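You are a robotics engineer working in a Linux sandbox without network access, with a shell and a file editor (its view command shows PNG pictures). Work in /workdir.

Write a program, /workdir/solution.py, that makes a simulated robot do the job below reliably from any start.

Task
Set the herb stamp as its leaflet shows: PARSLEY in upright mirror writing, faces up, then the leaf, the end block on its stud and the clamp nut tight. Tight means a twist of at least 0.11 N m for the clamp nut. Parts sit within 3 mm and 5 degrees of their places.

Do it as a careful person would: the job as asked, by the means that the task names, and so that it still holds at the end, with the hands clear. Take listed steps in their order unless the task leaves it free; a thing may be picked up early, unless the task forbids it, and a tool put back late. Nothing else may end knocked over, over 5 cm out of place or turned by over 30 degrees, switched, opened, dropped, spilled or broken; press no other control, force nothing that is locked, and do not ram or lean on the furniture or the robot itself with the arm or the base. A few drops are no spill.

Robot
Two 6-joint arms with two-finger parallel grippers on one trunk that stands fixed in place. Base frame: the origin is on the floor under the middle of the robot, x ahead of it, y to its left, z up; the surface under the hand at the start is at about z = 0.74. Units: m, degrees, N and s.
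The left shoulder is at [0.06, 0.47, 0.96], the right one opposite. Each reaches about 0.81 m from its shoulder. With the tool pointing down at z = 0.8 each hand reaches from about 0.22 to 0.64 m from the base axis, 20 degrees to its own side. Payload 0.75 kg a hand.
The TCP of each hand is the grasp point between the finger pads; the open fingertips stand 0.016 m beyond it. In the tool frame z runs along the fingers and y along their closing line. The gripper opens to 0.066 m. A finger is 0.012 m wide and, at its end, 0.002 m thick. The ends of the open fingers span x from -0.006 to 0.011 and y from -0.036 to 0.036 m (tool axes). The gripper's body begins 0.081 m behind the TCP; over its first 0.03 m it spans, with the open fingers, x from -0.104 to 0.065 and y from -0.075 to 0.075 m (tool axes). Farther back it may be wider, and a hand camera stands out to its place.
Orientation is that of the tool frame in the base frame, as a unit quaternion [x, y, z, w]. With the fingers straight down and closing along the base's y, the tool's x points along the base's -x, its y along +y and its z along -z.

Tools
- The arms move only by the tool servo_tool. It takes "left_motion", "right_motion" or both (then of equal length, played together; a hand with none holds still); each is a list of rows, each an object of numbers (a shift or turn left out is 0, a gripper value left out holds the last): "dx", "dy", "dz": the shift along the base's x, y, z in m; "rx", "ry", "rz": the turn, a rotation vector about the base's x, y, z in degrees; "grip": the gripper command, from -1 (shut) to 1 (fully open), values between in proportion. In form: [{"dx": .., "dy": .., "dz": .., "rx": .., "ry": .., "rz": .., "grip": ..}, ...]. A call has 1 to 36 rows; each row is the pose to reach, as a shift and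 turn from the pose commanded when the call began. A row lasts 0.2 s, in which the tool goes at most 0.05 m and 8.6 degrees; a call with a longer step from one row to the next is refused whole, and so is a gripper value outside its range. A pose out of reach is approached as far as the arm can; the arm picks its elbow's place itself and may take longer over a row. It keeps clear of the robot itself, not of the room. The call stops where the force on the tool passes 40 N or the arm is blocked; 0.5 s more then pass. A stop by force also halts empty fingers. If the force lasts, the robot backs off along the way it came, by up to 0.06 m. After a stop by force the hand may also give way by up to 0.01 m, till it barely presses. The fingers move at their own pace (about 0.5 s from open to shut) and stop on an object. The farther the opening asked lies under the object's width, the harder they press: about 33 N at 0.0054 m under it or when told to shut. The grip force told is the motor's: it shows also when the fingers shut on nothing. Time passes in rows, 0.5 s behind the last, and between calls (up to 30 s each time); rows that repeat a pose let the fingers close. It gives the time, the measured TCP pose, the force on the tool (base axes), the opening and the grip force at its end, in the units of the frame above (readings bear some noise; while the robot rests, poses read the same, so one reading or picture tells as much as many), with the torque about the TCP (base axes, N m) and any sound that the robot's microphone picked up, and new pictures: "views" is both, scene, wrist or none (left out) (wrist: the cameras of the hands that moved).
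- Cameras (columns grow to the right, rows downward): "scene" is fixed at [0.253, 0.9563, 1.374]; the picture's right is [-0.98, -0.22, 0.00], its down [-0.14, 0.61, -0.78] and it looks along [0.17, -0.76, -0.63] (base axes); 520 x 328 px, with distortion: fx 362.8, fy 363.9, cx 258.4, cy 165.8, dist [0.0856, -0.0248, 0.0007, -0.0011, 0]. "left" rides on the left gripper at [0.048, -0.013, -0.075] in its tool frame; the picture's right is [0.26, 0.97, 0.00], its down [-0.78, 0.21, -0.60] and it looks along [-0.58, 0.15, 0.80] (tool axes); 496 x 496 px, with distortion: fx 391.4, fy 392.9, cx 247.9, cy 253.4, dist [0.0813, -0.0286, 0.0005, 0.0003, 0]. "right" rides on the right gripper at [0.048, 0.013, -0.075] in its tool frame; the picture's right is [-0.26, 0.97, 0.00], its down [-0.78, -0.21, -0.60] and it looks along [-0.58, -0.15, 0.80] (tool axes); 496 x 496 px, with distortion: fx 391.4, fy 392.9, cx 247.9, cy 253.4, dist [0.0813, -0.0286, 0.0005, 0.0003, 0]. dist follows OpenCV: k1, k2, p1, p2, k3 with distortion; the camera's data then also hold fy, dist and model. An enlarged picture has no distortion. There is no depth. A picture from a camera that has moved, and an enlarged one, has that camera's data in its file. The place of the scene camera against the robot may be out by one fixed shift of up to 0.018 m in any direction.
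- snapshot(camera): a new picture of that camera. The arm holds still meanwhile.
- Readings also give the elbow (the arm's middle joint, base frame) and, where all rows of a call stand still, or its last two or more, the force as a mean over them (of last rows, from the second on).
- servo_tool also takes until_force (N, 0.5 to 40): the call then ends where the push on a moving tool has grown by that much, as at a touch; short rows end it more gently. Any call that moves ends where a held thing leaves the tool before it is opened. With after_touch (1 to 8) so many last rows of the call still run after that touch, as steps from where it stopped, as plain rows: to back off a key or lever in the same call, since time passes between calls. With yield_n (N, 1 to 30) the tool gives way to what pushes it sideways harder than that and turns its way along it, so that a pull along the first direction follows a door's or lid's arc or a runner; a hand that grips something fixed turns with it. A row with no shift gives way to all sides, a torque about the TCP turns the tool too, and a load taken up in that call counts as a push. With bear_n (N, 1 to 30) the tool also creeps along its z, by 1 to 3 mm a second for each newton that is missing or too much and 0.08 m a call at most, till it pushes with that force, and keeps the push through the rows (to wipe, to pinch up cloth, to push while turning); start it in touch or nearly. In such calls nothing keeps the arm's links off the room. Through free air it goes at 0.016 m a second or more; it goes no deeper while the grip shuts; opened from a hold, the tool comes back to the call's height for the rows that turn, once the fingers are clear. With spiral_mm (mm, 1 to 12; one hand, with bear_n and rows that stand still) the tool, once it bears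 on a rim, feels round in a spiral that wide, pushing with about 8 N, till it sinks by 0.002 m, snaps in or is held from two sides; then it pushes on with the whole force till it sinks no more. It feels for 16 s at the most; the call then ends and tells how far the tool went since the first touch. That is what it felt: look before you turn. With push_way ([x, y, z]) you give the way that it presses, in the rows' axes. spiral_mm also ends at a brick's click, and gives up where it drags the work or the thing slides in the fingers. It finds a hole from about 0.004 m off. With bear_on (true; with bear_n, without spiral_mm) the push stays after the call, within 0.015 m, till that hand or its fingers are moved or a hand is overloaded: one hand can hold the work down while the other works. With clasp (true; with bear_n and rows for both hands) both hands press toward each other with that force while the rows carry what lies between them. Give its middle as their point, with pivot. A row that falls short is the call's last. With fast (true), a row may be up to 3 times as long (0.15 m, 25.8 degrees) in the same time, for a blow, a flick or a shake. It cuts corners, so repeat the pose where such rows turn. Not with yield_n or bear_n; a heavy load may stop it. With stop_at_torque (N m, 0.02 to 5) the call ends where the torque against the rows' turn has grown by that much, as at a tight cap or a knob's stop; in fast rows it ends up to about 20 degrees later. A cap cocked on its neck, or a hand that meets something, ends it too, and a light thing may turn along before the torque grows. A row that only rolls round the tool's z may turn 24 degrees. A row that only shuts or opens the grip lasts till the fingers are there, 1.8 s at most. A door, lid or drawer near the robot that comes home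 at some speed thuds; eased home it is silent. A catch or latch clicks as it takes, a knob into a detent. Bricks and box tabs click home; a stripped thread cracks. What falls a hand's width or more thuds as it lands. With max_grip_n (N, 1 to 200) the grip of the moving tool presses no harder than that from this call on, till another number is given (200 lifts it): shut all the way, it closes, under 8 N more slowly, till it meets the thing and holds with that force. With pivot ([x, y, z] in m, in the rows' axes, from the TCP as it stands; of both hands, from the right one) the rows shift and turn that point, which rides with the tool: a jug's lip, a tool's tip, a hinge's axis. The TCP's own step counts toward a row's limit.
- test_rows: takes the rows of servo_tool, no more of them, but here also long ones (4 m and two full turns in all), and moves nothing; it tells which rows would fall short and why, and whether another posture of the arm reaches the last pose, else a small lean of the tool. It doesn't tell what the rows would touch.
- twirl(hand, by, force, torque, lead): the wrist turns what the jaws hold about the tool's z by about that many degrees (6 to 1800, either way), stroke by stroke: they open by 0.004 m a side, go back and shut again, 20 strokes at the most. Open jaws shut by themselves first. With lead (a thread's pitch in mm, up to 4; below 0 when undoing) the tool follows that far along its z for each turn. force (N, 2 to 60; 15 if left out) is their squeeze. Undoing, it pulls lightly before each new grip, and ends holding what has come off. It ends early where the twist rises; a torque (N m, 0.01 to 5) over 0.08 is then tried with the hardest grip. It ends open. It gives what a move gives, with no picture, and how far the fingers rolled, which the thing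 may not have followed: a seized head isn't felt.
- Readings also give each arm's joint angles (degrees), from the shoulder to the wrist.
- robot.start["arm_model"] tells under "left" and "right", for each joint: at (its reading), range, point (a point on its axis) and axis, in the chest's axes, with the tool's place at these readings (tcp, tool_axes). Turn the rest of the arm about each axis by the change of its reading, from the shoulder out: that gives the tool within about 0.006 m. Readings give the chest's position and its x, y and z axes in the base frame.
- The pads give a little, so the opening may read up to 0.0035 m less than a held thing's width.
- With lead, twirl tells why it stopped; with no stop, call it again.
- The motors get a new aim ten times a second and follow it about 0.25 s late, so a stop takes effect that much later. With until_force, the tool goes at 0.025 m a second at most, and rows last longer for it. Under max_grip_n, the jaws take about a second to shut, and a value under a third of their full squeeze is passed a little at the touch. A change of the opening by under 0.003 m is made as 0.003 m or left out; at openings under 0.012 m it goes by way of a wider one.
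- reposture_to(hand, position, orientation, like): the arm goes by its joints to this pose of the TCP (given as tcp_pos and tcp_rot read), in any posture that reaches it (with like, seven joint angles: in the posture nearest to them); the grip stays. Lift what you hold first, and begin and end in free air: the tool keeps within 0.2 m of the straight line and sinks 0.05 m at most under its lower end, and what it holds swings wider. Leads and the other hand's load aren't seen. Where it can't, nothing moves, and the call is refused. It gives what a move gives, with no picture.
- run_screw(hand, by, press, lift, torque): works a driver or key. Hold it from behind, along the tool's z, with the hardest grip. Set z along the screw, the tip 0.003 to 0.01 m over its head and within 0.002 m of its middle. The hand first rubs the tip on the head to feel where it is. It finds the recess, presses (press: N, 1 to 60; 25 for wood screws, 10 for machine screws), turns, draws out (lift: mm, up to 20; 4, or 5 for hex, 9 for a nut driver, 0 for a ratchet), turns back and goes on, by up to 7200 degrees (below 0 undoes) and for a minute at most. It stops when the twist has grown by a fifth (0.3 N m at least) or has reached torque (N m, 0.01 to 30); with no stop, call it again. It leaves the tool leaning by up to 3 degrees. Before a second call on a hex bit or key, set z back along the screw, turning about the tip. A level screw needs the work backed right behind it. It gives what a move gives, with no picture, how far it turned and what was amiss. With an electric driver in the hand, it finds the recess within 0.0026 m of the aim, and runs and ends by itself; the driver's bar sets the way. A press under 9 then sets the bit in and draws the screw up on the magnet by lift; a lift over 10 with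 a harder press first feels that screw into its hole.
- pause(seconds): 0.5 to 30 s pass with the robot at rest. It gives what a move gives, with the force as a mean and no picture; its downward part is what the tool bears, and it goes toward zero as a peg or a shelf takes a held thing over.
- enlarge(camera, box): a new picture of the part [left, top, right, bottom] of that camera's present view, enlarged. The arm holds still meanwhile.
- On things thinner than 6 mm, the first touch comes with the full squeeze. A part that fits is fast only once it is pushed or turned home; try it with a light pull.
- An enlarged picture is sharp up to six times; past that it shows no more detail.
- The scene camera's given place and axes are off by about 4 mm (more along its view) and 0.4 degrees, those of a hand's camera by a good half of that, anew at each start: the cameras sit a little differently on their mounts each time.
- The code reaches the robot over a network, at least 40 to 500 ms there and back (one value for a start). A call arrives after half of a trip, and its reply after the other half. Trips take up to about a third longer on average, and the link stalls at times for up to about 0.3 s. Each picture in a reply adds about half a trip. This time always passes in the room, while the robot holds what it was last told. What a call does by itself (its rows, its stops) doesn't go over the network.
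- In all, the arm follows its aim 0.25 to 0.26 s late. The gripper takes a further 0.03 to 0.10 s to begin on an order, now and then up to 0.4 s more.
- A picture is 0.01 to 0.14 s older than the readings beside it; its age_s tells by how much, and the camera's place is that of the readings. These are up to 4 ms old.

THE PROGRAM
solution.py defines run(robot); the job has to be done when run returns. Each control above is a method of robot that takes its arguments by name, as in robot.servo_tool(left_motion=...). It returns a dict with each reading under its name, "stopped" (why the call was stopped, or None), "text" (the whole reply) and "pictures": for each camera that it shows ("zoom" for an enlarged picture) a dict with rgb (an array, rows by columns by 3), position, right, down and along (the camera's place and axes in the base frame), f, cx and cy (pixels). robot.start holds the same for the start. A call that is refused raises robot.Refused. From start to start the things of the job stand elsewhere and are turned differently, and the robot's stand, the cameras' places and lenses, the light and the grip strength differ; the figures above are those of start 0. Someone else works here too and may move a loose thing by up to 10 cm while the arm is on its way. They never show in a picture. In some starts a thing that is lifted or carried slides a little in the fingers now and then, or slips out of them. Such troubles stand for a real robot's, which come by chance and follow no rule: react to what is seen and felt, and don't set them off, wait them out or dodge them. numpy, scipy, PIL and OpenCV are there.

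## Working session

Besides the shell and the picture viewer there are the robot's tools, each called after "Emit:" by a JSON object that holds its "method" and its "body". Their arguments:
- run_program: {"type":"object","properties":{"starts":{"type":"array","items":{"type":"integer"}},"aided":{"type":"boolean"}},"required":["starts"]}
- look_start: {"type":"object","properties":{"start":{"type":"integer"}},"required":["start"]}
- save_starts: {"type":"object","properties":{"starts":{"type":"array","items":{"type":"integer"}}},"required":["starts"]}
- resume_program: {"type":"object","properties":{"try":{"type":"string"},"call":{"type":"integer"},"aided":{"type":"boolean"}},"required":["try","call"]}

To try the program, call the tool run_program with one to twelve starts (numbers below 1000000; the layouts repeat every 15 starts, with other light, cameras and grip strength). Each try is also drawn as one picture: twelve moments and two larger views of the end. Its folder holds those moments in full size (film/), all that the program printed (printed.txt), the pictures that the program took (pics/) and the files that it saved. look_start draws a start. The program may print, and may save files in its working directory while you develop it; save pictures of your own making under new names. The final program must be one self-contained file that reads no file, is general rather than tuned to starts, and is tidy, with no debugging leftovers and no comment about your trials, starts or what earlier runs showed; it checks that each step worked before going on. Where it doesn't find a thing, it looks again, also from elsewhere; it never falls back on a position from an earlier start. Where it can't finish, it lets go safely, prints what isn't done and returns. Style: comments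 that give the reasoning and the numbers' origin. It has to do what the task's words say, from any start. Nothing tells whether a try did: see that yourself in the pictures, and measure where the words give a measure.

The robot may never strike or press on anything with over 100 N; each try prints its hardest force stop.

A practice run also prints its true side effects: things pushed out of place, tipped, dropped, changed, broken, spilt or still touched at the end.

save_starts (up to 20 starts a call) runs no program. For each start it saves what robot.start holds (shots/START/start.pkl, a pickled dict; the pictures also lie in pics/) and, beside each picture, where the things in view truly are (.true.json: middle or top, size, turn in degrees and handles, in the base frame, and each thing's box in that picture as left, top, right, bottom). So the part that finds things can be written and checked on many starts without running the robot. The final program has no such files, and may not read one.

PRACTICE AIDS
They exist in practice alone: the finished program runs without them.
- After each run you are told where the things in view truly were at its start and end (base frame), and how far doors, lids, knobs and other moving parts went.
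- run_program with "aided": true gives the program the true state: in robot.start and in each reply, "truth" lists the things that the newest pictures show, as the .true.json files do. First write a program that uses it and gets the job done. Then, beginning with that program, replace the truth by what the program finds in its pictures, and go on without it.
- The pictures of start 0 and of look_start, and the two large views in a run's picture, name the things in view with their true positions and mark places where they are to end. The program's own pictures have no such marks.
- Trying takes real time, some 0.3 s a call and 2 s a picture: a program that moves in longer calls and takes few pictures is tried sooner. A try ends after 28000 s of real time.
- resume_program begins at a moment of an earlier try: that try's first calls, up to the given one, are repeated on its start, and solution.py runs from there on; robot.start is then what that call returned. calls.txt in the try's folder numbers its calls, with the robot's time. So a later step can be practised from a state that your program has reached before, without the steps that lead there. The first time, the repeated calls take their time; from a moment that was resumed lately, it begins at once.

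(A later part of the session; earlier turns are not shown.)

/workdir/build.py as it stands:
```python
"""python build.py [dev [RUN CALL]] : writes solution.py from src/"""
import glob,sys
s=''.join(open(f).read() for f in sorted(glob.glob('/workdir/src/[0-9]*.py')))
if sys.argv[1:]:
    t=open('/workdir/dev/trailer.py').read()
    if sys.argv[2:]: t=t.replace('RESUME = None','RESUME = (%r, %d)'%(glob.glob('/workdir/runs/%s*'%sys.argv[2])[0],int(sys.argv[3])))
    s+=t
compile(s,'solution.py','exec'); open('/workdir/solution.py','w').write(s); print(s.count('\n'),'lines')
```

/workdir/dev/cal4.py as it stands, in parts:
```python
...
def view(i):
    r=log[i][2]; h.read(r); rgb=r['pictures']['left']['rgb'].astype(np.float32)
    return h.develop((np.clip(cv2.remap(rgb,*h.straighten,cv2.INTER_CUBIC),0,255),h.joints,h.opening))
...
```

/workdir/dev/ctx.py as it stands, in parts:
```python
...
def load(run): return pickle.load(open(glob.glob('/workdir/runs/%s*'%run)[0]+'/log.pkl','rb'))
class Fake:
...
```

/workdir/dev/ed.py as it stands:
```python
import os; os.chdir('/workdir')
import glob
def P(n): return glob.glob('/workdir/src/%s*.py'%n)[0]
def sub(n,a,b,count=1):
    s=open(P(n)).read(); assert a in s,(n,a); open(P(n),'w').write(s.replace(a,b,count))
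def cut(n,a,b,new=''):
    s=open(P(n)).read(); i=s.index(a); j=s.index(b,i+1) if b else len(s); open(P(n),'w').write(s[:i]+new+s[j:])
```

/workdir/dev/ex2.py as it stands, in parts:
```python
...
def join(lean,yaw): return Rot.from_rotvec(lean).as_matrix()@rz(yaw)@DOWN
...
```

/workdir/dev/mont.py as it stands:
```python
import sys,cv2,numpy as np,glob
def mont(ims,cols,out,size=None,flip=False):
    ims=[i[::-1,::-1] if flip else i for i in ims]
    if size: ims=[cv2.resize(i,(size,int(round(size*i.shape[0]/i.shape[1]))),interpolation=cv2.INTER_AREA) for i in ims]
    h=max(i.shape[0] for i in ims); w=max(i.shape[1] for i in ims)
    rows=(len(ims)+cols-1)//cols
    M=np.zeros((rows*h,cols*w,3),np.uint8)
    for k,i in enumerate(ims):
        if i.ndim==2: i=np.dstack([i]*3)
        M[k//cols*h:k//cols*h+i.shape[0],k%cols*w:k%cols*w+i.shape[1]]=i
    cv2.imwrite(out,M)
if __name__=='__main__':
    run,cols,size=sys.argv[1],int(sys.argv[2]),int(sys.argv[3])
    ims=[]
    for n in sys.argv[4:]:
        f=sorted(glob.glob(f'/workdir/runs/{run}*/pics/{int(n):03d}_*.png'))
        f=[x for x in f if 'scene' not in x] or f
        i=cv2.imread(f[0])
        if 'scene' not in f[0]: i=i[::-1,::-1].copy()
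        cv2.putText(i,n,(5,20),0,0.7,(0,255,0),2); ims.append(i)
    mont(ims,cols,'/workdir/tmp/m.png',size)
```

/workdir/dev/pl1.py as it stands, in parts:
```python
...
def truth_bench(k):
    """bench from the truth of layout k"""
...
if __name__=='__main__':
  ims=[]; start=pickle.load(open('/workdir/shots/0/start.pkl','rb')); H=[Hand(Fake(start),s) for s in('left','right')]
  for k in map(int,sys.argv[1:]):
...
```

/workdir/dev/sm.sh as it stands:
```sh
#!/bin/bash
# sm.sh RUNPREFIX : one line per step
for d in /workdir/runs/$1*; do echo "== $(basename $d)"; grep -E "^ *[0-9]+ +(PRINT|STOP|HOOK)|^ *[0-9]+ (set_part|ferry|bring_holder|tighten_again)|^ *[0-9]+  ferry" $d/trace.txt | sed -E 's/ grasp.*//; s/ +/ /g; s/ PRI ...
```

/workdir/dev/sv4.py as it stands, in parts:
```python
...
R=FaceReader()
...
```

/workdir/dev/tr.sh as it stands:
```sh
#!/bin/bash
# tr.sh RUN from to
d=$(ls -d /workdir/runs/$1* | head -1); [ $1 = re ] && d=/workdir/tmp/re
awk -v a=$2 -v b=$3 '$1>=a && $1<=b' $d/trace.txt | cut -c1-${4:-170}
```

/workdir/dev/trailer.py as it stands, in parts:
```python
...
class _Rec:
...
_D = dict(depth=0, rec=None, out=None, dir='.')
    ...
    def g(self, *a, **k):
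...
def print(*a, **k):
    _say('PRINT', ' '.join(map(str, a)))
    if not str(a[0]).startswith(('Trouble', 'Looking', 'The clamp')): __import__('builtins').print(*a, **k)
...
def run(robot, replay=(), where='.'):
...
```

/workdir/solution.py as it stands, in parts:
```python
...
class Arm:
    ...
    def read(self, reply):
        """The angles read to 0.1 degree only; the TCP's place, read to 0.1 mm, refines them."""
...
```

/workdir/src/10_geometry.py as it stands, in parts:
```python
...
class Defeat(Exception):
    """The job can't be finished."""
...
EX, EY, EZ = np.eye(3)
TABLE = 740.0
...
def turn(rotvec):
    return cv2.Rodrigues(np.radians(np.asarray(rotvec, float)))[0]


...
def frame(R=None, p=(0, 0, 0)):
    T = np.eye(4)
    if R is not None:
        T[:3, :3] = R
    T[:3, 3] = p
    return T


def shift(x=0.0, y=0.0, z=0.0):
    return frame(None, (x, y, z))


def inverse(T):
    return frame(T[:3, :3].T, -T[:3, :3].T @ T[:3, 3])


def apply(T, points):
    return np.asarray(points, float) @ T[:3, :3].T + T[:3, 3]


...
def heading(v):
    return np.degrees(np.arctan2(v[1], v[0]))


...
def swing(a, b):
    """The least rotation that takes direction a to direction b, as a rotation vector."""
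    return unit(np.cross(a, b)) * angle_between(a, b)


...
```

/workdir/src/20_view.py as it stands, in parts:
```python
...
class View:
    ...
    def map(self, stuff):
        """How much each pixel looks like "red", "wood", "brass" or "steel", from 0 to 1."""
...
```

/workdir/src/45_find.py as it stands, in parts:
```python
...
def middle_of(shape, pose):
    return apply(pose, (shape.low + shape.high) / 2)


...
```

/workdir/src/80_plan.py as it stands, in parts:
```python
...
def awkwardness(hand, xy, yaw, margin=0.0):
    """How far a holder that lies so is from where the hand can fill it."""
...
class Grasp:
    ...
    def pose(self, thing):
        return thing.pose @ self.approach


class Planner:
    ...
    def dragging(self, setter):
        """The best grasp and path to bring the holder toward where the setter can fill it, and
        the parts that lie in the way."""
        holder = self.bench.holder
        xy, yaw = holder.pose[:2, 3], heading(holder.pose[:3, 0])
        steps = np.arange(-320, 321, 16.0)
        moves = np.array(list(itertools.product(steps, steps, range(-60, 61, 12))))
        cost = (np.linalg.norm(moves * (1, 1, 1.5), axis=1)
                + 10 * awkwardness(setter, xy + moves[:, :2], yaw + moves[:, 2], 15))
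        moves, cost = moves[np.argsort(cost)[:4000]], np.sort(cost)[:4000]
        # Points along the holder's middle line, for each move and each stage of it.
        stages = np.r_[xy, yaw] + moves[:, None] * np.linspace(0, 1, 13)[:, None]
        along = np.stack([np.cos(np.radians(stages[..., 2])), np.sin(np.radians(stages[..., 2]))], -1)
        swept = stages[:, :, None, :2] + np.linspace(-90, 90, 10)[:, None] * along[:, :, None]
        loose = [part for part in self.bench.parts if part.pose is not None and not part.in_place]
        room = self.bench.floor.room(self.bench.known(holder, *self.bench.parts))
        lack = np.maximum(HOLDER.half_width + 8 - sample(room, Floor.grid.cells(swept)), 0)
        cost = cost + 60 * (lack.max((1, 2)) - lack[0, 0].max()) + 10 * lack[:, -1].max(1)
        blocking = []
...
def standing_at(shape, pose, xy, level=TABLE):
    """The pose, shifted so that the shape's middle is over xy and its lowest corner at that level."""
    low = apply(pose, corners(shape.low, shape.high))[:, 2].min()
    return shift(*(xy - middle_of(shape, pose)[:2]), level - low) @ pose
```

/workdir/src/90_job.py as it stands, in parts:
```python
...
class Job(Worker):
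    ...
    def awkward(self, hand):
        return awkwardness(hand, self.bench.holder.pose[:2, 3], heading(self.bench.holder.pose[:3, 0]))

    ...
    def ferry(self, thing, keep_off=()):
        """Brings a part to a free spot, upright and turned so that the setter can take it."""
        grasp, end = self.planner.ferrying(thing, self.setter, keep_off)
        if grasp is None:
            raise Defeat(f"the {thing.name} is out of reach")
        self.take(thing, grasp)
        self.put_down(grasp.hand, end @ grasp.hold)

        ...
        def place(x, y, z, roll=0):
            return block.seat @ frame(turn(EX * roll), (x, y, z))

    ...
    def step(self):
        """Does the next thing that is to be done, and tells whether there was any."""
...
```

```bash
cd /workdir/dev; cat > /tmp/e1.py <<'EOF'
from ed import *
sub('80', """        cost = (np.linalg.norm(moves * (1, 1, 1.5), axis=1)
                + 10 * awkwardness(setter, xy + moves[:, :2], yaw + moves[:, 2], 15))
        moves, cost = moves[np.argsort(cost)[:4000]], np.sort(cost)[:4000]
""", """        # A move has to bring the holder all the way, or else a good deal closer.
        left = awkwardness(setter, xy + moves[:, :2], yaw + moves[:, 2], 15)
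        cost = np.linalg.norm(moves * (1, 1, 1.5), axis=1) + 10 * left + 200 * (left > 10)
        cost[left > max(awkwardness(setter, xy, yaw) - 30, 10)] = np.inf
        moves, cost = moves[np.argsort(cost)[:4000]], np.sort(cost)[:4000]
""")
EOF
python /tmp/e1.py 2>&1 || (cp /tmp/e1.py ./_e.py; python _e.py); head -30 sv5.py
cat > pl4.py <<'EOF'
"""runs Job.step with stubbed handling on true layouts"""
from pl1 import *
import builtins
start=pickle.load(open('/workdir/shots/0/start.pkl','rb'))
class Dry(Job):
    def take(s,thing,g): s.out.append('%s/%s%d'%(thing.name[:4],g.hand.side[0],g.lean)); g.hand.held,g.hand.hold,g.hand.grasp=thing,g.hold,g
    def put_down(s,hand,place):
        t=hand.held; hand.held=None; R=place[:3,:3]; ax=np.argmax(np.abs(R[2])); R=turn(swing(R[:,ax]*np.sign(R[2,ax]),EZ))@R
        t.pose=standing_at(t.shape,frame(R),middle_of(t.shape,place)[:2]); s.out[-1]+='>' if t.upright else '>lying'
    def bring_holder(s):
        holder,(c,g,path,way)=s.bench.holder,s.planner.dragging(s.setter)
        if g is None: raise Defeat('holder')
        for p in way: s.ferry(p,[apply(pose,(x,0,0))[:2] for pose in path for x in range(-100,101,20)])
        a=s.awkward(s.setter); d=inverse(holder.pose)@path[-1]; holder.pose=path[-1]; s.out.append('DRAG(%s l%d a%d %.0fmm %.0fdeg awk %.0f>%.0f)'%(g.hand.side[0],g.lean,g.along,np.linalg.norm(d[:2,3]),heading(d[:3,0]),a,s.awkward(s.setter)))
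    def inspect(s): s.checked=True
    def set_part(s,p,g): p.in_place=True; p.pose=s.bench.holder.pose@p.seat; s.out.append('+%s:%d'%(p.name[:4],g.cost))
    def seek(s,t): s.out.append('(%s?)'%t.name); t.lost=False; t.pose=shift(450,300,TABLE)
for k in map(int,sys.argv[1:]):
    j=Dry(Fake(start)); j.bench=truth_bench(k); j.planner=Planner(j.bench,j.hands); j.out=[]; t0=time.time()
    try:
        for n in range(45):
            if not j.step(): break
        else: j.out.append('LOOP')
    except Defeat as e: j.out.append('DEFEAT %s'%e)
    builtins.print(k,j.setter.side,' '.join(j.out)[:420],'t%.0f'%(time.time()-t0),flush=True)
EOF
export OMP_NUM_THREADS=1; (python pl4.py 0 1 2 3 4 5 6 7 > /tmp/a.txt 2>&1 & python pl4.py 8 9 10 11 12 13 14 > /tmp/b.txt 2>&1; wait); cat /tmp/a.txt /tmp/b.txt
```

```text
Traceback (most recent call last):
  File "/tmp/e1.py", line 1, in <module>
    from ed import *
ModuleNotFoundError: No module named 'ed'
from sv4 import *
import os
def cached(n):
    f=f'/workdir/tmp/prep{n}.pkl'
    if not os.path.exists(f):
        start,hands,shots,truth,C,mid=prepared(n)
        pickle.dump(({s:(h.mount,h.gains,h.offsets) for s,h in hands.items()},{m.name:p for m,p in mid.items()}),open(f,'wb'))
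    start,hands,shots,truth=survey(n); a,mid=pickle.load(open(f,'rb'))
    for s,h in hands.items(): h.mount,h.gains,h.offsets=a[s]
    return hands,[hands[s].develop(x) for s,x in shots],truth,mid
if __name__=='__main__':
  for n in map(int,sys.argv[1:]):
    hands,V,truth,mid=cached(n); t0=time.time()
    G=Grid((230,-500),(830,680),1.0); G2=Grid((200,-500),(830,680),0.5)
    def show(name,found):
        t=np.array(truth[name]['centre'])*1000 if name in truth else np.zeros(3)
        return ' '.join('%.2f%s'%(s,'*' if flat_distance(p[:3,3],t)<28 else '') for s,p in found)
    lying=[k for k,t in truth.items() if isinstance(shape_of(k),Block) and t['centre'][2]<0.753]
    print(n,'holder',show('stamp holder',search(V,G2,HOLDER,resting(HOLDER,EZ),np.arange(0,180,3),2)),
      '| end',show('end block',search(V,G,END_BLOCK,resting(END_BLOCK,EZ),np.arange(0,180,7.5),3)),
      '| nut',show('clamp nut',search(V,G,NUT,resting(NUT,EZ),[0],5)),
      '| lie',show((lying+[''])[0],search(V,G,BARE_BLOCK,resting(BARE_BLOCK,EX),np.arange(0,180,10),4)),'t %.1f'%(time.time()-t0))
0 left P/l20> +P:0 +A:0 +R:0 S/l10> +S:0 +L:0 +E:0 Y/l0> +Y:0 +leaf:0 +end :0 clam/l30> +clam:0 t14
1 left DRAG(l l20 a0 112mm 24deg awk 108>0) +P:0 A/l0> +A:0 +R:0 +S:0 L/r5> +L:0 E/l15> +E:0 Y/l15> +Y:0 +leaf:37 end /l-20> +end :0 clam/r5> +clam:0 t22
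2 right DRAG(r l0 a0 36mm -24deg awk 37>0) P/l0> +P:0 A/r20> +A:0 R/l40> +R:0 S/l-5> +S:0 L/l45> +L:0 E/l5> +E:0 +Y:0 leaf/r20> +leaf:0 +end :17 +clam:0 t21
3 left end /l0> DRAG(r l10 a0 66mm 24deg awk 67>0) P/l35> +P:0 A/l45> +A:0 R/l40> +R:0 S/l20> +S:0 +L:0 E/l45> +E:0 +Y:0 +leaf:0 +end :0 +clam:37 t20
4 left DRAG(r l0 a0 218mm 24deg awk 174>0) +P:0 +A:0 R/l55> +R:0 S/r40> +S:0 L/r25> +L:0 E/l15> +E:0 +Y:0 leaf/r45> +leaf:0 end /r10> +end :0 clam/r5> +clam:0 t22
5 left leaf/l5> DRAG(r l30 a60 182mm -12deg awk 179>0) +P:0 A/l-30> +A:0 +R:0 +S:0 L/l-40> +L:0 +E:0 +Y:0 +leaf:0 +end :0 clam/r0> +clam:0 t17
6 left R/l0> DRAG(r l-10 a0 64mm 36deg awk 82>0) +P:0 +A:0 +R:0 S/l5> +S:0 +L:0 E/l-20> +E:0 +Y:0 +leaf:0 end /r35> +end :0 clam/l-30> +clam:0 t22
7 right DRAG(r l0 a0 23mm 12deg awk 24>0) P/r20> +P:0 +A:0 R/r0> +R:0 S/l0>lying S/r-25> +S:0 +L:0 +E:0 +Y:0 leaf/l25> +leaf:0 +end :0 +clam:0 t24
8 left DRAG(l l0 a0 66mm -12deg awk 59>0) +P:12 +A:0 +R:0 +S:0 +L:0 +E:0 +Y:0 leaf/l40> +leaf:0 end /r10> +end :0 +clam:38 t11
9 right P/l45> +P:0 A/l45> +A:0 R/r-10> +R:0 S/l0> +S:0 L/r15> +L:0 E/r55> +E:0 Y/l-30> +Y:0 +leaf:0 end /r-20> +end :0 +clam:0 t20
10 left A/l0> Y/l0> clam/l0> DRAG(r l10 a0 170mm -36deg awk 184>0) +P:28 +A:0 R/l25> +R:0 S/l25> +S:0 L/l-35> +L:0 E/l-35> +E:0 +Y:0 +leaf:0 +end :0 +clam:0 t21
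11 left DRAG(l l20 a0 80mm 36deg awk 103>0) +P:0 A/l50> +A:0 R/l50> +R:0 +S:0 +L:0 E/l0> +E:0 Y/l25> +Y:0 leaf/l0> +leaf:0 end /l15> +end :0 clam/r40> +clam:0 t22
12 right DRAG(r l30 a60 179mm -0deg awk 154>0) P/l0> +P:0 A/r-10> +A:0 R/l0> +R:0 S/r20> +S:0 L/l30> +L:0 E/l25> +E:0 Y/l30> +Y:0 +leaf:0 +end :0 clam/l0> +clam:0 t24
13 left DRAG(r l10 a0 193mm 60deg awk 243>0) P/l45> +P:0 A/l50> +A:0 R/l10> +R:0 S/l25> +S:0 L/l0> +L:0 E/l50> +E:0 +Y:0 +leaf:0 end /l20> +end :0 +clam:0 t18
14 left P/l20> +P:0 A/l15> +A:0 +R:0 +S:0 L/l35> +L:0 +E:0 Y/l-25> +Y:0 +leaf:21 +end :137 clam/r0> +clam:0 t17
```

```bash
cd /workdir; rm -f dev/_e.py; python build.py dev
```

```text
2228 lines
```

Emit:
{"method": "run_program", "body": {"starts": [123,125], "aided": true}}

```text
start 123: the program ran to its end; ended at 2781 s after 1085 calls; force stops 0; side effects: none; picture: runs/027_start123/film.png
truly, at the start (base frame, m): stamp holder middle [0.373, -0.034, 0.758], turned 15.0 degrees; letter e block middle [0.77, 0.401, 0.755], turned 93.0 degrees; letter s block middle [0.582, 0.122, 0.755], turned 75.0 degrees; letter a block middle [0.657, 0.107, 0.755], turned 134.0 degrees; letter p block middle [0.564, 0.057, 0.755], turned 13.0 degrees; leaf block middle [0.429, 0.321, 0.755], turned -29.0 degrees; letter y block middle [0.354, 0.199, 0.755], turned 16.0 degrees; letter r block middle [0.706, 0.337, 0.755], turned -153.0 degrees; letter l block middle [0.378, 0.324, 0.755], turned -140.0 degrees; end block middle [0.399, 0.106, 0.748], turned -77.0 degrees; clamp nut middle [0.564, 0.174, 0.746], turned -60.0 degrees; letter f block middle [0.537, 0.363, 0.763], turned -90.0 degrees; letter t block middle [0.589, 0.279, 0.763], turned -90.0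 degrees; letter board middle [0.589, 0.3, 0.746], turned -90.0 degrees; letter b block middle [0.641, 0.321, 0.763], turned -90.0 degrees; letter v block middle [0.641, 0.237, 0.763], turned -90.0 degrees
truly, at the end (base frame, m): stamp holder middle [0.341, 0.031, 0.758], turned 41.0 degrees; letter e block middle [0.77, 0.401, 0.755], turned 93.0 degrees; letter s block middle [0.366, 0.053, 0.763], turned 41.0 degrees; leaf block middle [0.425, 0.254, 0.755], turned -31.0 degrees; letter y block middle [0.354, 0.199, 0.755], turned 16.0 degrees; letter l block middle [0.278, 0.063, 0.755], turned 41.0 degrees; end block middle [0.327, 0.109, 0.748], turned -79.0 degrees; ribbon die middle [0.499, -0.56, 0.747], turned -90.0 degrees; clover die middle [0.509, -0.64, 0.747], turned -90.0 degrees; square die middle [0.514, -0.72, 0.747], turned -90.0 degrees; bridge bar middle [0.489, -0.405, 0.746], turned -87.0 degrees; piston middle [0.591, -0.605, 0.753], turned -90.0 degrees; letter f block middle [0.537, 0.363, 0.763], turned -90.0 degrees
solution.py:2213: UserWarning: Gimbal lock detected. Setting third angle to zero since it is not possible to uniquely determine all angles.
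  _trace(Worker, 'seek', lambda s, r, t: _say('found', t.name, t.pose, _true(t)), False)
Not done, as too much went wrong. Still to be set: L, E, Y, leaf, end block, clamp nut
calls 1086 sim 2780 real 1073 cpu 172

start 125: the program ran to its end; ended at 1363 s after 560 calls; force stops 0; side effects: none; picture: runs/027_start125/film.png
truly, at the start (base frame, m): stamp holder middle [0.545, -0.002, 0.758], turned -95.0 degrees; letter e block middle [0.343, 0.355, 0.755], turned -5.0 degrees; letter s block middle [0.333, 0.13, 0.755], turned -160.0 degrees; letter a block middle [0.681, 0.263, 0.755], turned -127.0 degrees; letter p block middle [0.518, 0.226, 0.755], turned -151.0 degrees; leaf block middle [0.447, 0.036, 0.755], turned 129.0 degrees; letter y block middle [0.347, 0.178, 0.755], turned 163.0 degrees; letter r block middle [0.417, 0.351, 0.755], turned 3.0 degrees; letter l block middle [0.581, 0.153, 0.748], turned 35.0 degrees; end block middle [0.395, 0.293, 0.748], turned -36.0 degrees; clamp nut middle [0.487, -0.136, 0.746], turned -166.0 degrees; letter t block middle [0.539, 0.329, 0.763], turned -90.0 degrees; thumb nut middle [0.444, -0.22, 0.747], turned -90.0 degrees; letter f block middle [0.487, 0.413, 0.763], turned -90.0 degrees; letter v block middle [0.591, 0.287, 0.763], turned -90.0 degrees; letter board middle [0.539, 0.35, 0.746], turned -90.0 degrees
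truly, at the end (base frame, m): stamp holder middle [0.432, 0.083, 0.758], turned -133.0 degrees; letter e block middle [0.433, 0.083, 0.763], turned -133.0 degrees; letter s block middle [0.41, 0.059, 0.763], turned -133.0 degrees; letter a block middle [0.387, 0.034, 0.763], turned -133.0 degrees; letter p block middle [0.375, 0.021, 0.763], turned -133.0 degrees; leaf block middle [0.456, 0.109, 0.763], turned -133.0 degrees; letter y block middle [0.444, 0.096, 0.763], turned -133.0 degrees; letter r block middle [0.398, 0.046, 0.763], turned -133.0 degrees; letter l block middle [0.421, 0.071, 0.763], turned -133.0 degrees; end block middle [0.481, 0.135, 0.756], turned -133.0 degrees; clamp nut middle [0.489, 0.144, 0.77], turned 47.0 degrees; clover die middle [0.459, -0.59, 0.747], turned -90.0 degrees; ribbon die middle [0.449, -0.51, 0.747], turned -90.0 degrees; square die middle [0.464, -0.67, 0.747], turned -90.0 degrees; piston middle [0.541, -0.555, 0.753], turned -90.0 degrees; letter f block middle [0.487, 0.413, 0.763], turned -90.0 degrees
The stamp is set and the clamp nut is tight.
calls 561 sim 1363 real 586 cpu 114
```

```bash
cd /workdir; bash dev/sm.sh 027 60 3000
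```

```text
== 027_start123
 44 bring_holder;44 ferry end block;78 bring_holder;90 ferry P;103 + P;122 ferry A;138 + A;158 ferry R;171 !R is not where it was;173 Looking for the R;179 ferry R;191 Looking for the R;197 ferry R;209 Looking for the R;215 + R;229 !R can't be made out in the fingers;239 + R;262 ferry S;277 + S;301 + L;313 !L can't be made out in the fingers;323 + L;334 !L can't be made out in the fingers;344 + L;355 !L can't be made out in the fingers;365 + L;376 !L can't be made out in the fingers;386 + L;400 !L can't be made out in the fingers;410 + L;421 !L can't be made out in the fingers;431 + L;442 !L can't be made out in the fingers;452 + L;463 !L can't be made out in the fingers;473 + L;484 !L can't be made out in the fingers;494 + L;505 !L can't be made out in the fingers;515 + L;527 !L can't be made out in the fingers;537 + L;551 !L can't be made out in the fingers;561 + L;573 !L can't be made out in the fingers;583 + L;595 !L can't be made out in the fingers;605 + L;616 !L can't be made out in the fingers;626 + L;637 !L can't be made out in the fingers;647 + L;659 !L can't be made out in the fingers;669 + L;680 !L can't be made out in the fingers;690 + L;701 !L can't be made out in the fingers;711 + L;720 !L can't be made out in the fingers;730 + L;741 !L can't be made out in the fingers;751 + L;762 !L can't be made out in the fingers;772 + L;783 !L can't be made out in the fingers;793 + L;804 !L can't be made out in the fingers;814 + L;823 !L can't be made out in the fingers;833 + L;842 !L can't be made out in the fingers;846 STOP stopped in row 7 (left hand): the held thing left ;846 !stopped in row 7 (left hand): the held thing left the ;848 Looking for the L;861 ferry L;873 Looking for the L;879 + L;890 !L can't be made out in the fingers;900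 + L;911 !L can't be made out in the fingers;921 + L;932 !L can't be made out in the fingers;942 + L;953 !L can't be made out in the fingers;963 + L;974 !L can't be made out in the fingers;984 + L;998 !L can't be made out in the fingers;1008 + L;1019 !L can't be made out in the fingers;1029 + L;1052 !L is not in its place;1052 Looking for the L;1062 + L;1069 !fingers missed the L;1071 ferry L;1082 Not done, as too much went wrong. Still to be set: L, E;1085 calls 1086 sim 2780 real 1073 cpu 172;

== 027_start125
 38 bring_holder;38 ferry leaf;63 !holder is not where it was;63 Looking for the holder;71 bring_holder;71 ferry clamp nut;104 + P;125 !P is not in its place;125 Looking for the P;135 + P;160 !P is not in its place;160 Looking for the P;170 + P;189 ferry A;201 + A;225 !A is not in its place;225 Looking for the A;233 + A;258 !A is not in its place;258 Looking for the A;266 + A;290 + R;312 + S;330 ferry L;341 Looking for the L;346 + L;364 + E;389 !E is not in its place;389 Looking for the E;394 + E;414 + Y;434 + leaf;452 + end block;469 + clamp nut;549 STOP stopped in row 4 (left hand): the torque grew by t;552 The clamp nut took a twist of 0.26 N m;557 The stamp is set and the clamp nut is tight.;560 calls 561 sim 1363 real 586 cpu 114;
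```

```bash
cd /workdir; bash dev/tr.sh 027_start123 301 324 150; echo; bash dev/tr.sh 027_start125 104 126 150
```

```text
 301   track holder sup 0.99 seen 0.32 d [0.3 0.1 -0.1|-0.0 -0.3 -0.0] -> [346.1 30.9 740.6|-0.0 -0.3 39.4]
 301   seen holder [346.   30.8 748.6] y39.4 true [344  27 758] y39 t0
 301   track A sup 0.65 seen 0.54 d [0.0 -0.2 -0.0|-0.3 -0.1 0.2] -> [398.3 73.6 748.6|-0.3 -0.1 39.7]
 301   sits A True
 301 set_part L grasp(left w22 lean0 skew0 along0 cost0)
 301  take L grasp(left w22 lean0 skew0 along0 cost0)
 303    move l [377.6 328.7 821.1|y-138.9 l0.0] off [1.6 0.5 4.3] F [-0.7  0.5  0.7] w39.8
 304    track L sup 0.85 seen 1.00 d [-0.1 -0.7 1.2|0.2 0.2 -0.1] -> [377.6 329.7 739.1|0.2 0.2 -139.0]
 304    seen L [377.5 329.7 754. ] y-139.0 true [378 324 755] y-140 t0
 305    move l [377.1 329.4 767.3|y-139.0 l0.0] off [-0.7 -0.3 -2.4] F [ 0.  -0.3 -1.7] w39.8
 306    track L sup 0.80 seen 1.00 d [-0.2 0.1 1.1|0.4 0.3 0.0] -> [377.7 329.8 740.2|0.4 0.3 -139.0]
 306    seen L [377.5 329.8 755. ] y-139.0 true [378 324 755] y-140 t0
 307    move l [377.1 329.5 768.4|y-139.0 l0.0] off [-0.8 -0.3  0.6] F [-1.2 -0.1  0.6] w39.8
 308    grip 0 w20.9 f33 [377.2 329.9 769.0|y-139.3 l0.3]
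 308  set_block L
 308   line_up [9.5 1.8 20.0|6.0 0.0 0.0] (2.50 1.20 2.00)
 310     move l [354.2 35.9 821.9|y39.4 l6.0] off [-1.7  0.4 -4.4] F [ 0.8 -0.9 -0.1] w20.9
 311     track L sup 0.70 seen 0.60 d [-0.8 0.2 -0.3|0.3 0.3 0.1] -> [349.6 38.4 788.6|6.7 0.4 39.4]
 311     hold [-0.8 0.2 -29.1|0.3 0.3 0.1] w20.9 at [349.6 38.4 788.6|6.7 0.4 39.4] true [349  33 804] y39 t8
 311     track holder sup 0.93 seen 0.23 d [0.0 0.6 -0.9|1.5 -0.5 -0.1] -> [345.7 31.3 739.7|1.5 -0.5 39.3]
 311     seen holder [345.8  31.1 747.7] y39.3 true [344  27 758] y39 t0
 312     move l [354.5 36.6 788.7|y39.2 l5.7] off [ 0.1  1.  -0.1] F [-1.8  1.4  0.5] w20.9
 312     rel [10.3 2.5 19.9|6.0 -0.1 0.1]
 313     track L sup 0.68 seen 0.60 d [-0.1 -0.0 0.2|0.0 -0.1 0.2] -> [352.2 39.4 759.9|6.0 -0.3 39.6]
 313     track L sup 0.47 seen 0.60 d [10.5 -0.4 0.5|0.4 -22.9 -0.0] -> [364.3 48.3 763.5|7.9 -37.8 34.8]
 313     track L sup 0.37 seen 0.62 d [2.4 -0.2 1.5|-0.6 3.9 -0.1] -> [350.7 37.7 761.3|5.8 18.7 41.3]
 313     track L sup 0.34 seen 0.75 d [-1.8 2.4 7.1|0.5 6.9 0.1] -> [354.7 43.5 767.7|6.9 -23.2 37.2]
 313     track L sup 0.39 seen 0.67 d [-3.4 -0.2 -3.5|0.2 5.5 0.3] -> [341.4 30.2 761.0|7.8 35.1 43.8]
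 313     track L sup 0.37 seen 0.67 d [6.9 -0.6 -3.9|-0.2 -0.9 -0.5] -> [370.3 52.3 769.1|9.5 -50.6 31.8]
 313     track L sup 0.48 seen 0.60 d [1.8 -0.3 -0.2|-0.2 5.8 0.2] -> [342.2 30.2 765.1|10.6 55.2 48.2]
 313     track L sup 0.35 seen 0.65 d [6.4 -0.9 -5.6|-0.3 -1.4 -0.6] -> [373.6 53.8 776.1|18.6 -70.6 21.6]
 313     track L sup 0.50 seen 0.72 d [-2.7 0.6 4.1|-0.3 -1.4 1.0] -> [341.4 29.2 776.4|17.7 67.5 56.1]
 313 PRINT Trouble: the L can't be made out in the fingers
 313 recover
 313  put_down left [360.0 324.0 740.0|0.0 0.0 -140.0]
 315    move l [359.5 323.6 821.1|y-140.1 l0.4] off [ 3.5 -0.4  5. ] F [-0.6  0.8 -0.3] w20.9
 316    track L sup 0.85 seen 0.60 d [-0.1 0.1 -0.2|0.2 0.3 0.0] -> [364.1 323.5 796.8|0.9 0.8 -139.8]
 316    hold [-0.9 0.3 -29.3|0.6 0.6 0.1] w20.9 at [364.1 323.5 796.8|0.9 0.8 -139.8] true [365 318 812] y-141 t0
 317    move l [359.5 323.6 768.8|y-140.1 l0.8] off [-0.1 -0.5 -0.2] F [-1.1  0.9  3.9] w20.9
 317   let_go left
 318     grip 40.00 w39.8 f0 [359.5 322.8 768.7|y-140.0 l1.0]
 319     move l [360.5 322.9 823.7|y-140.0 l1.0] off [ 0.5 -0.4 -0.2] F [ 0.8  0.6 -0.6] w39.8
 320    track L sup 0.86 seen 1.00 d [-0.3 0.4 -0.0|0.2 0.1 -0.1] -> [360.4 323.3 739.3|0.2 0.1 -140.1]
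 320    seen L [360.3 323.3 754.2] y-140.1 true [361 318 755] y-141 t0
 320 inspect
 322   move l [303.2 -3.7 844.7|y39.3 l0.0] off [-1.2  2.1 -4.7] F [ 0.3 -0.6  0.2] w65.8
 323   track holder sup 0.88 seen 0.74 d [0.0 -0.4 1.0|-1.1 -0.0 0.1] -> [346.1 30.8 740.8|-1.1 -0.0 39.4]
 323   seen holder [346.   30.9 748.8] y39.4 true [344  27 758] y39 t0
 323   track P sup 0.60 seen 0.44 d [-0.4 0.2 -0.1|-0.0 0.1 1.0] -> [410.8 84.5 748.7|-0.0 0.1 40.4]
 323   sits P True
 323   track A sup 0.62 seen 0.42 d [-0.6 -0.4 0.0|-0.1 0.1 1.3] -> [397.9 73.1 748.8|-0.1 0.1 40.7]
 323   sits A True
 323   track R sup 0.62 seen 0.46 d [-0.3 0.0 -0.1|-0.0 -0.0 0.5] -> [384.8 62.8 748.6|-0.0 -0.0 39.9]
 323   sits R True
 323   track S sup 0.69 seen 0.98 d [-0.2 -0.1 -0.2|-0.3 -0.1 1.0] -> [371.8 52.0 748.5|-0.3 -0.1 40.4]
 323   sits S True
 323 set_part L grasp(left w22 lean0 skew0 along0 cost0)
 323  take L grasp(left w22 lean0 skew0 along0 cost0)

 104   track holder sup 0.94 seen 0.94 d [4.2 -0.5 2.3|-0.8 -0.0 0.1] -> [434.5 82.0 742.1|-0.8 -0.0 -132.8]
 104   seen holder [434.5  81.9 750.1] y-132.8 true [434  82 758] y-132 t0
 104 set_part P grasp(left w22 lean0 skew0 along0 cost98)
 104  take P grasp(left w22 lean0 skew0 along0 cost98)
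 105    move l [519.1 224.0 822.1|y-151.5 l0.0] off [-1.   0.5 -4.3] F [ 2.7 -1.3 -0.4] w39.8
 106    track P sup 0.78 seen 1.00 d [-0.7 -0.1 0.6|-0.5 -0.2 -0.5] -> [520.1 224.6 739.5|-0.5 -0.2 -151.9]
 106    seen P [520.3 224.5 754.4] y-151.9 true [518 226 755] y-151 t0
 107    move l [519.8 224.3 767.7|y-151.9 l0.0] off [-0.2 -0.   2.4] F [-2.1  0.2 -0.3] w39.8
 108    track P sup 0.89 seen 1.00 d [-0.2 0.3 0.8|-0.3 -0.2 -0.0] -> [520.6 224.4 740.3|-0.3 -0.2 -152.0]
 108    seen P [520.7 224.3 755.2] y-152.0 true [518 226 755] y-151 t0
 109    grip 0 w20.7 f33 [520.6 223.5 770.3|y-152.0 l0.5]
 109  set_block P
 109   line_up [77.5 1.8 20.0|6.0 0.0 0.0] (2.50 1.20 2.00)
 110     move l [380.8 25.8 823.0|y-132.8 l6.0] off [-0.4  0.3  0.3] F [-0.6  1.8 -0.9] w20.7
 111     track P sup 0.88 seen 0.57 d [-0.3 0.0 0.4|-0.4 -0.5 -0.1] -> [383.0 24.3 793.9|5.4 -0.4 -132.9]
 111     hold [-0.5 0.0 -29.6|-0.4 -0.5 -0.1] w20.7 at [383.0 24.3 793.9|5.4 -0.4 -132.9] true [382  26 806] y-132 t6
 111     track holder sup 0.96 seen 0.21 d [0.6 0.8 -0.3|1.6 -0.0 0.0] -> [434.7 81.0 741.9|1.6 -0.0 -132.8]
 111     seen holder [434.5  81.1 749.9] y-132.8 true [434  82 758] y-132 t0
 112     move l [380.3 24.7 791.3|y-132.7 l6.4] off [0.5 0.6 0.3] F [-2.4  3.2  0. ] w20.7
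 112     rel [76.9 1.8 20.3|6.0 -0.2 -0.0]
 113     track P sup 0.89 seen 0.57 d [-0.1 -0.1 0.1|-0.2 0.0 -0.1] -> [383.7 23.5 762.3|5.9 -0.1 -132.9]
 113     hold [-0.6 -0.1 -29.5|-0.6 -0.4 -0.1] w20.7 at [383.7 23.5 762.3|5.9 -0.1 -132.9] true [382  25 775] y-132 t6
 113     track holder sup 0.91 seen 0.18 d [-0.0 1.0 -0.2|2.4 0.1 -0.0] -> [435.2 80.5 741.7|2.4 0.1 -132.8]
 113     seen holder [434.9  80.7 749.7] y-132.8 true [434  82 758] y-132 t0
 114    move l [380.6 24.3 785.5|y-132.7 l6.6] off [ 1.6 -0.1  1.2] F [-0.1  0.9  5.9] w20.7
 114    rel [76.4 3.2 15.7|6.3 -0.0 0.4]
 115    move l [381.6 23.4 779.7|y-132.7 l0.7] off [-0.6 -0.4  0.2] F [-5.3  6.2  2. ] w20.7
 115    rel [78.1 -0.2 8.7|-0.0 0.1 0.2]
 116    track P sup 0.85 seen 0.56 d [0.0 -0.2 0.1|-0.4 -0.2 -0.2] -> [381.6 23.6 750.5|-0.5 -0.0 -132.8]
 116    hold [-0.5 -0.3 -29.5|-1.0 -0.6 -0.3] w20.7 at [381.6 23.6 750.5|-0.5 -0.0 -132.8] true [381  24 763] y-132 t1
 116    rel [78.1 -0.4 8.8|-0.5 -0.0 0.0]
 117    move l [374.4 15.6 779.7|y-132.5 l1.2] off [6.2 6.7 0.4] F [-5.4 10.2  4.8] w20.7
 117    rel [78.6 -0.3 8.9|-0.5 0.5 0.6]
 117  let_go left
 118    grip 40.00 w39.8 f0 [374.1 14.6 779.7|y-132.7 l1.4]
 119    move l [372.8 14.7 834.6|y-132.7 l1.4] off [-0.   0.1 -4.4] F [ 1.5 -2.2 -1.4] w39.8
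 119 inspect
 120   move l [472.3 121.0 846.7|y-132.8 l0.0] off [ 0.5 -0.5 -0.2] F [ 1.4 -1.9 -0.7] w65.9
 121   track holder sup 0.97 seen 0.84 d [-0.6 -1.5 0.3|-0.9 0.1 0.1] -> [434.2 82.1 742.0|-0.9 0.1 -132.7]
 121   seen holder [434.3  82.  750. ] y-132.7 true [434  82 758] y-132 t0
 121   track P sup 0.85 seen 1.00 d [-4.6 0.3 -0.3|-0.4 -0.4 0.9] -> [380.3 23.1 749.6|-0.4 -0.4 -131.9]
 121   sits P False
 122   move l [502.2 155.5 847.0|y-132.7 l0.0] off [-0.2  0.5  1. ] F [ 0.   0.8 -0.5] w65.9
 123   track holder sup 0.94 seen 0.90 d [-0.1 0.1 -0.5|-0.1 -0.4 -0.0] -> [434.4 82.0 741.5|-0.1 -0.4 -132.8]
 123   seen holder [434.5  82.1 749.5] y-132.8 true [434  82 758] y-132 t0
 123   track P sup 0.84 seen 1.00 d [-4.2 0.3 -0.2|-0.2 -0.1 1.6] -> [380.2 22.9 749.3|-0.2 -0.1 -131.2]
 123   sits P False
 124   move l [420.9 67.4 846.5|y-132.8 l0.0] off [-0.3  1.  -0.5] F [-0.1  1.1 -1. ] w65.9
 125   track holder sup 0.99 seen 0.41 d [0.1 0.1 0.8|0.0 -0.2 0.0] -> [434.5 81.9 742.3|0.0 -0.2 -132.7]
 125   seen holder [434.5  81.9 750.3] y-132.7 true [434  82 758] y-132 t0
 125   track P sup 0.75 seen 1.00 d [-5.1 0.5 -0.2|0.4 -0.1 1.4] -> [381.0 23.3 750.1|0.4 -0.1 -131.3]
 125   sits P False
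 125 PRINT Trouble: the P is not in its place
 125 recover
 125  seek P
 125   PRINT Looking for the P
 125   look_over [377.1  19.9 765.1] 130 955.00
```

```bash
cd /workdir/dev; ls ../runs/027_start123/fits | sed -n '60,140p' | tr '\n' ' '; cat fits.py
```

```text
0239_P.jpg 0239_holder.jpg 0242_R.jpg 0244_R.jpg 0249_R.jpg 0249_holder.jpg 0251_R.jpg 0251_holder.jpg 0257_R.jpg 0262_A.jpg 0262_P.jpg 0262_R.jpg 0262_holder.jpg 0264_S.jpg 0266_S.jpg 0273_S.jpg 0277_S.jpg 0280_S.jpg 0282_S.jpg 0286_S.jpg 0286_holder.jpg 0288_S.jpg 0288_holder.jpg 0292_S.jpg 0297_A.jpg 0297_P.jpg 0297_R.jpg 0297_S.jpg 0297_holder.jpg 0299_A.jpg 0299_holder.jpg 0301_A.jpg 0301_holder.jpg 0304_L.jpg 0306_L.jpg 0311_L.jpg 0311_holder.jpg 0313_L.jpg 0316_L.jpg 0320_L.jpg 0323_A.jpg 0323_P.jpg 0323_R.jpg 0323_S.jpg 0323_holder.jpg 0326_L.jpg 0328_L.jpg 0332_L.jpg 0332_holder.jpg 0334_L.jpg 0337_L.jpg 0341_L.jpg 0344_A.jpg 0344_P.jpg 0344_R.jpg 0344_S.jpg 0344_holder.jpg 0347_L.jpg 0349_L.jpg 0353_L.jpg 0353_holder.jpg 0355_L.jpg 0358_L.jpg 0362_L.jpg 0365_A.jpg 0365_P.jpg 0365_R.jpg 0365_S.jpg 0365_holder.jpg 0368_L.jpg 0370_L.jpg 0374_L.jpg 0374_holder.jpg 0376_L.jpg 0379_L.jpg 0383_L.jpg 0386_A.jpg 0386_P.jpg 0386_R.jpg 0386_S.jpg 0386_holder.jpg """python fits.py RUN cols size n n n : montage of overlays -> tmp/m.png"""
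import sys,glob,cv2
from mont import mont
d='/workdir/tmp/re' if sys.argv[1]=='re' else glob.glob('/workdir/runs/%s*'%sys.argv[1])[0]
F=[f for n in sys.argv[4:] for f in sorted(glob.glob(d+'/fits/%04d_%s*'%(int(n.split(':')[0]),(n.split(':')+[''])[1])))]
mont([cv2.imread(f) for f in F],int(sys.argv[2]),'/workdir/tmp/m.png',int(sys.argv[3]))
```

```bash
cd /workdir/dev; python - <<'EOF'
import cv2,glob
from mont import mont
fs=['027_start123/fits/0311_L','027_start123/fits/0311_holder','027_start123/fits/0323_A','027_start125/fits/0116_P','027_start125/fits/0121_P','027_start125/fits/0121_holder']
mont([cv2.imread('/workdir/runs/%s.jpg'%f) for f in fs],3,'/workdir/tmp/m.png',480)
EOF
bash tr.sh 027_start125 146 160 150 | grep -E "rel|move|sits|track P"
```

```text
 146     track P sup 0.86 seen 0.59 d [-0.1 -0.2 0.5|-1.3 -0.1 -0.2] -> [383.3 23.3 790.9|4.7 -0.1 -133.0]
 147     move l [379.9 24.3 788.5|y-132.6 l7.3] off [ 0.3 -1.2  1.7] F [ 1.3 -2.3 -1.2] w21.1
 147     rel [78.3 2.9 21.7|6.1 -0.2 0.1]
 148     track P sup 0.89 seen 0.60 d [-0.1 -0.2 0.2|-0.3 -0.1 -0.2] -> [383.3 22.4 763.3|5.8 -0.1 -132.9]
 149    move l [380.0 24.0 782.4|y-132.4 l7.6] off [-1.   1.8  0.1] F [-1.1  1.   0.9] w21.1
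 149    rel [76.8 -0.4 14.6|5.5 0.1 -0.3]
 150    move l [380.8 23.3 776.6|y-132.4 l1.6] off [-0.8  0.5  0.7] F [-3.5  4.5  0.1] w21.1
 150    rel [77.8 -1.0 9.2|-0.1 -0.2 0.3]
 151    track P sup 0.86 seen 0.59 d [0.1 -0.1 -0.1|-0.2 -0.0 -0.1] -> [381.1 24.4 750.5|-0.4 -0.2 -132.6]
 151    rel [77.9 -0.9 9.1|-0.4 -0.2 0.1]
 152    move l [373.7 15.6 776.7|y-132.3 l1.9] off [5.3 6.8 0.5] F [-2.9  5.9  2.3] w21.1
 152    rel [79.2 -1.0 9.0|-0.4 0.4 0.5]
 154    move l [371.6 17.1 831.6|y-132.5 l1.6] off [-0.1  0.9 -1.2] F [ 1.9 -1.6 -1.6] w39.8
 155   move l [471.9 121.3 846.4|y-132.7 l0.0] off [-1.4 -0.4 -0.8] F [ 0.  -0.6 -0.4] w65.9
 156   track P sup 0.86 seen 1.00 d [-4.5 0.2 -0.3|-0.3 -0.4 1.1] -> [379.8 23.9 749.8|-0.3 -0.4 -131.9]
 156   sits P False
 157   move l [502.3 155.7 847.1|y-133.0 l0.0] off [0.9 0.5 2. ] F [ 0.1 -0.5  0.5] w65.9
 158   track P sup 0.81 seen 1.00 d [-4.7 0.2 -0.2|-0.2 -0.1 1.2] -> [379.7 24.3 749.9|-0.2 -0.1 -131.8]
 158   sits P False
 159   move l [420.4 68.2 847.1|y-133.0 l0.0] off [-0.5  2.2  0.1] F [-1.6  2.3 -0.6] w65.9
 160   track P sup 0.78 seen 1.00 d [-5.1 0.6 -0.2|0.6 -0.1 1.1] -> [380.4 23.8 750.2|0.6 -0.1 -131.9]
 160   sits P False
```

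View /workdir/tmp/m.png

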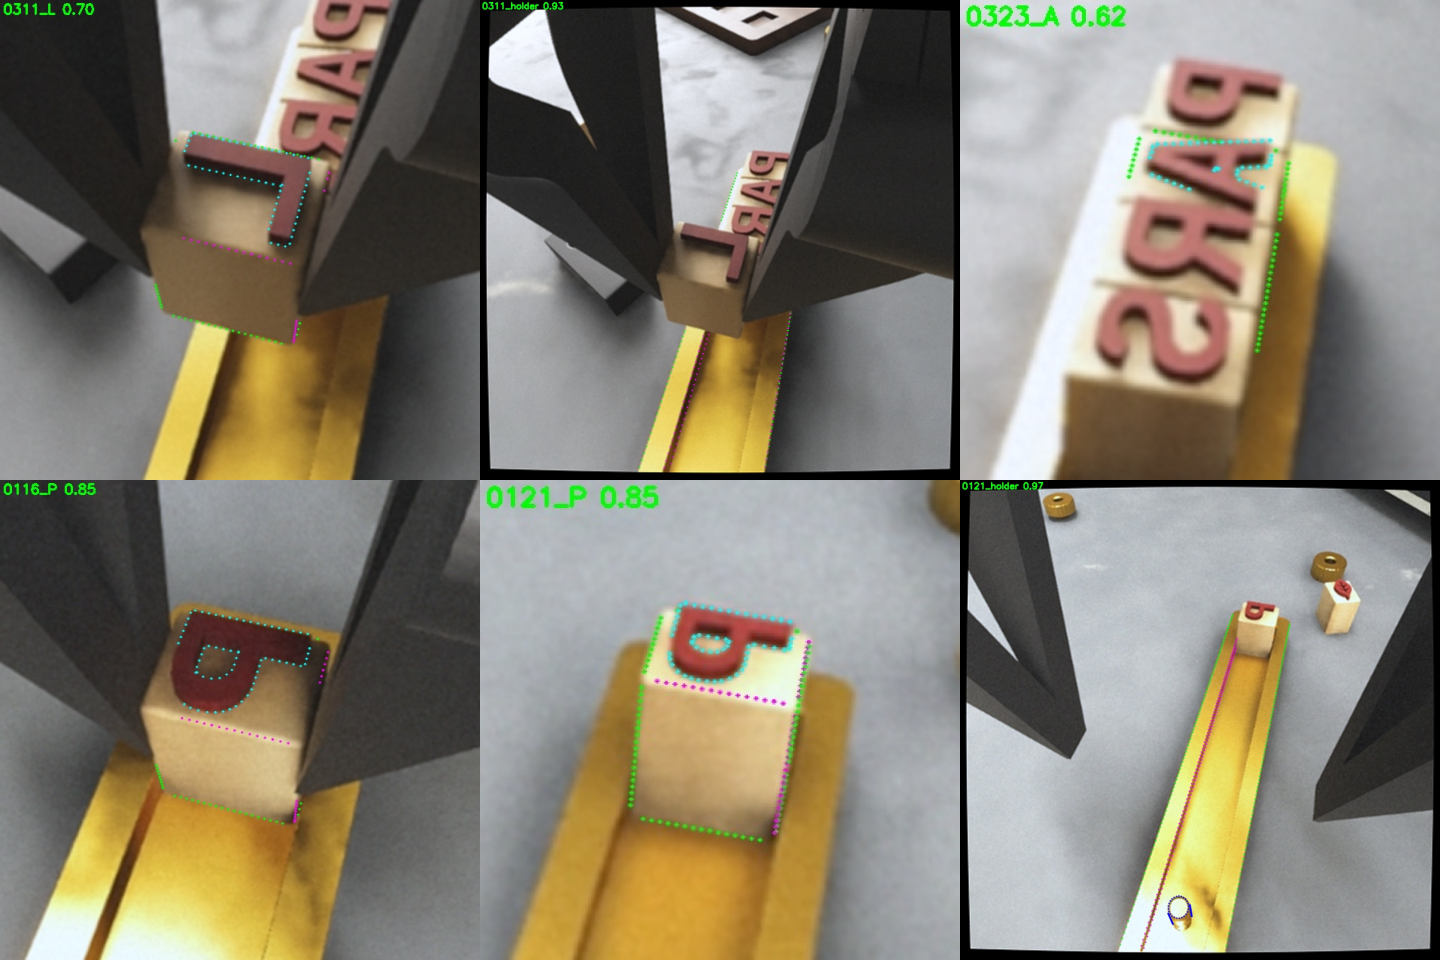

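```bash
cd /workdir/dev; cat > harvest.py <<'EOF'
"""python harvest.py RUN : replays a run (sources must be unchanged) and stores all track() calls with their views"""
import glob,sys,pickle
exec(compile(''.join(open(f).read() for f in sorted(glob.glob('/workdir/src/[0-9]*.py')))+open('/workdir/dev/trailer.py').read(),'/workdir/solution.py','exec'))
OUT=[]; _t=_track
def track(view,shape,pose,slack,radius,screens=()):
    fit=_t(view,shape,pose,slack,radius,screens)
    OUT.append(dict(call=len(_D['rec'].log)-1,side=view.hand.side,vpose=view.pose,gains=view.hand.gains,mount=view.hand.mount,name=shape.name,pose=pose,slack=slack,radius=radius,screens=[(s.name,p) for s,p in screens],fit=fit.pose,sup=fit.support,ok=fit.borne_out,by=sys._getframe(1).f_code.co_name))
    return fit
try: run(None,pickle.load(open(glob.glob('/workdir/runs/%s*'%sys.argv[1])[0]+'/log.pkl','rb')),'/workdir/tmp/re_'+sys.argv[1])
except SystemExit: pass
pickle.dump(OUT,open('/workdir/tmp/tracks_%s.pkl'%sys.argv[1],'wb')); __import__('builtins').print(len(OUT))
EOF
export OMP_NUM_THREADS=1; python harvest.py 027_start123 2>&1 | tail -2 & python harvest.py 027_start125 2>&1 | tail -2; wait; ls ../runs
```

```text
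calls 560 sim 1363 real 72 cpu 71
233
calls 1085 sim 2780 real 108 cpu 109
799
002_start1
003_start0
004_start0
005_start14
005_start8
006_start14
007_start0
007_start10
007_start13
007_start2
007_start5
007_start7
008_start0
009_start0
010_start0
011_start0
012_start10
013_start7
014_start105
014_start106
014_start107
014_start108
014_start109
014_start110
014_start111
014_start112
014_start113
014_start114
014_start115
014_start116
015_start7
016_start8
017_start8
018_start8
019_start8
020_start8
021_start8
022_start8
023_start0
023_start7
024_start8
025_start0
026_start121
026_start122
026_start123
026_start124
026_start125
026_start126
026_start127
026_start129
027_start123
027_start125
```

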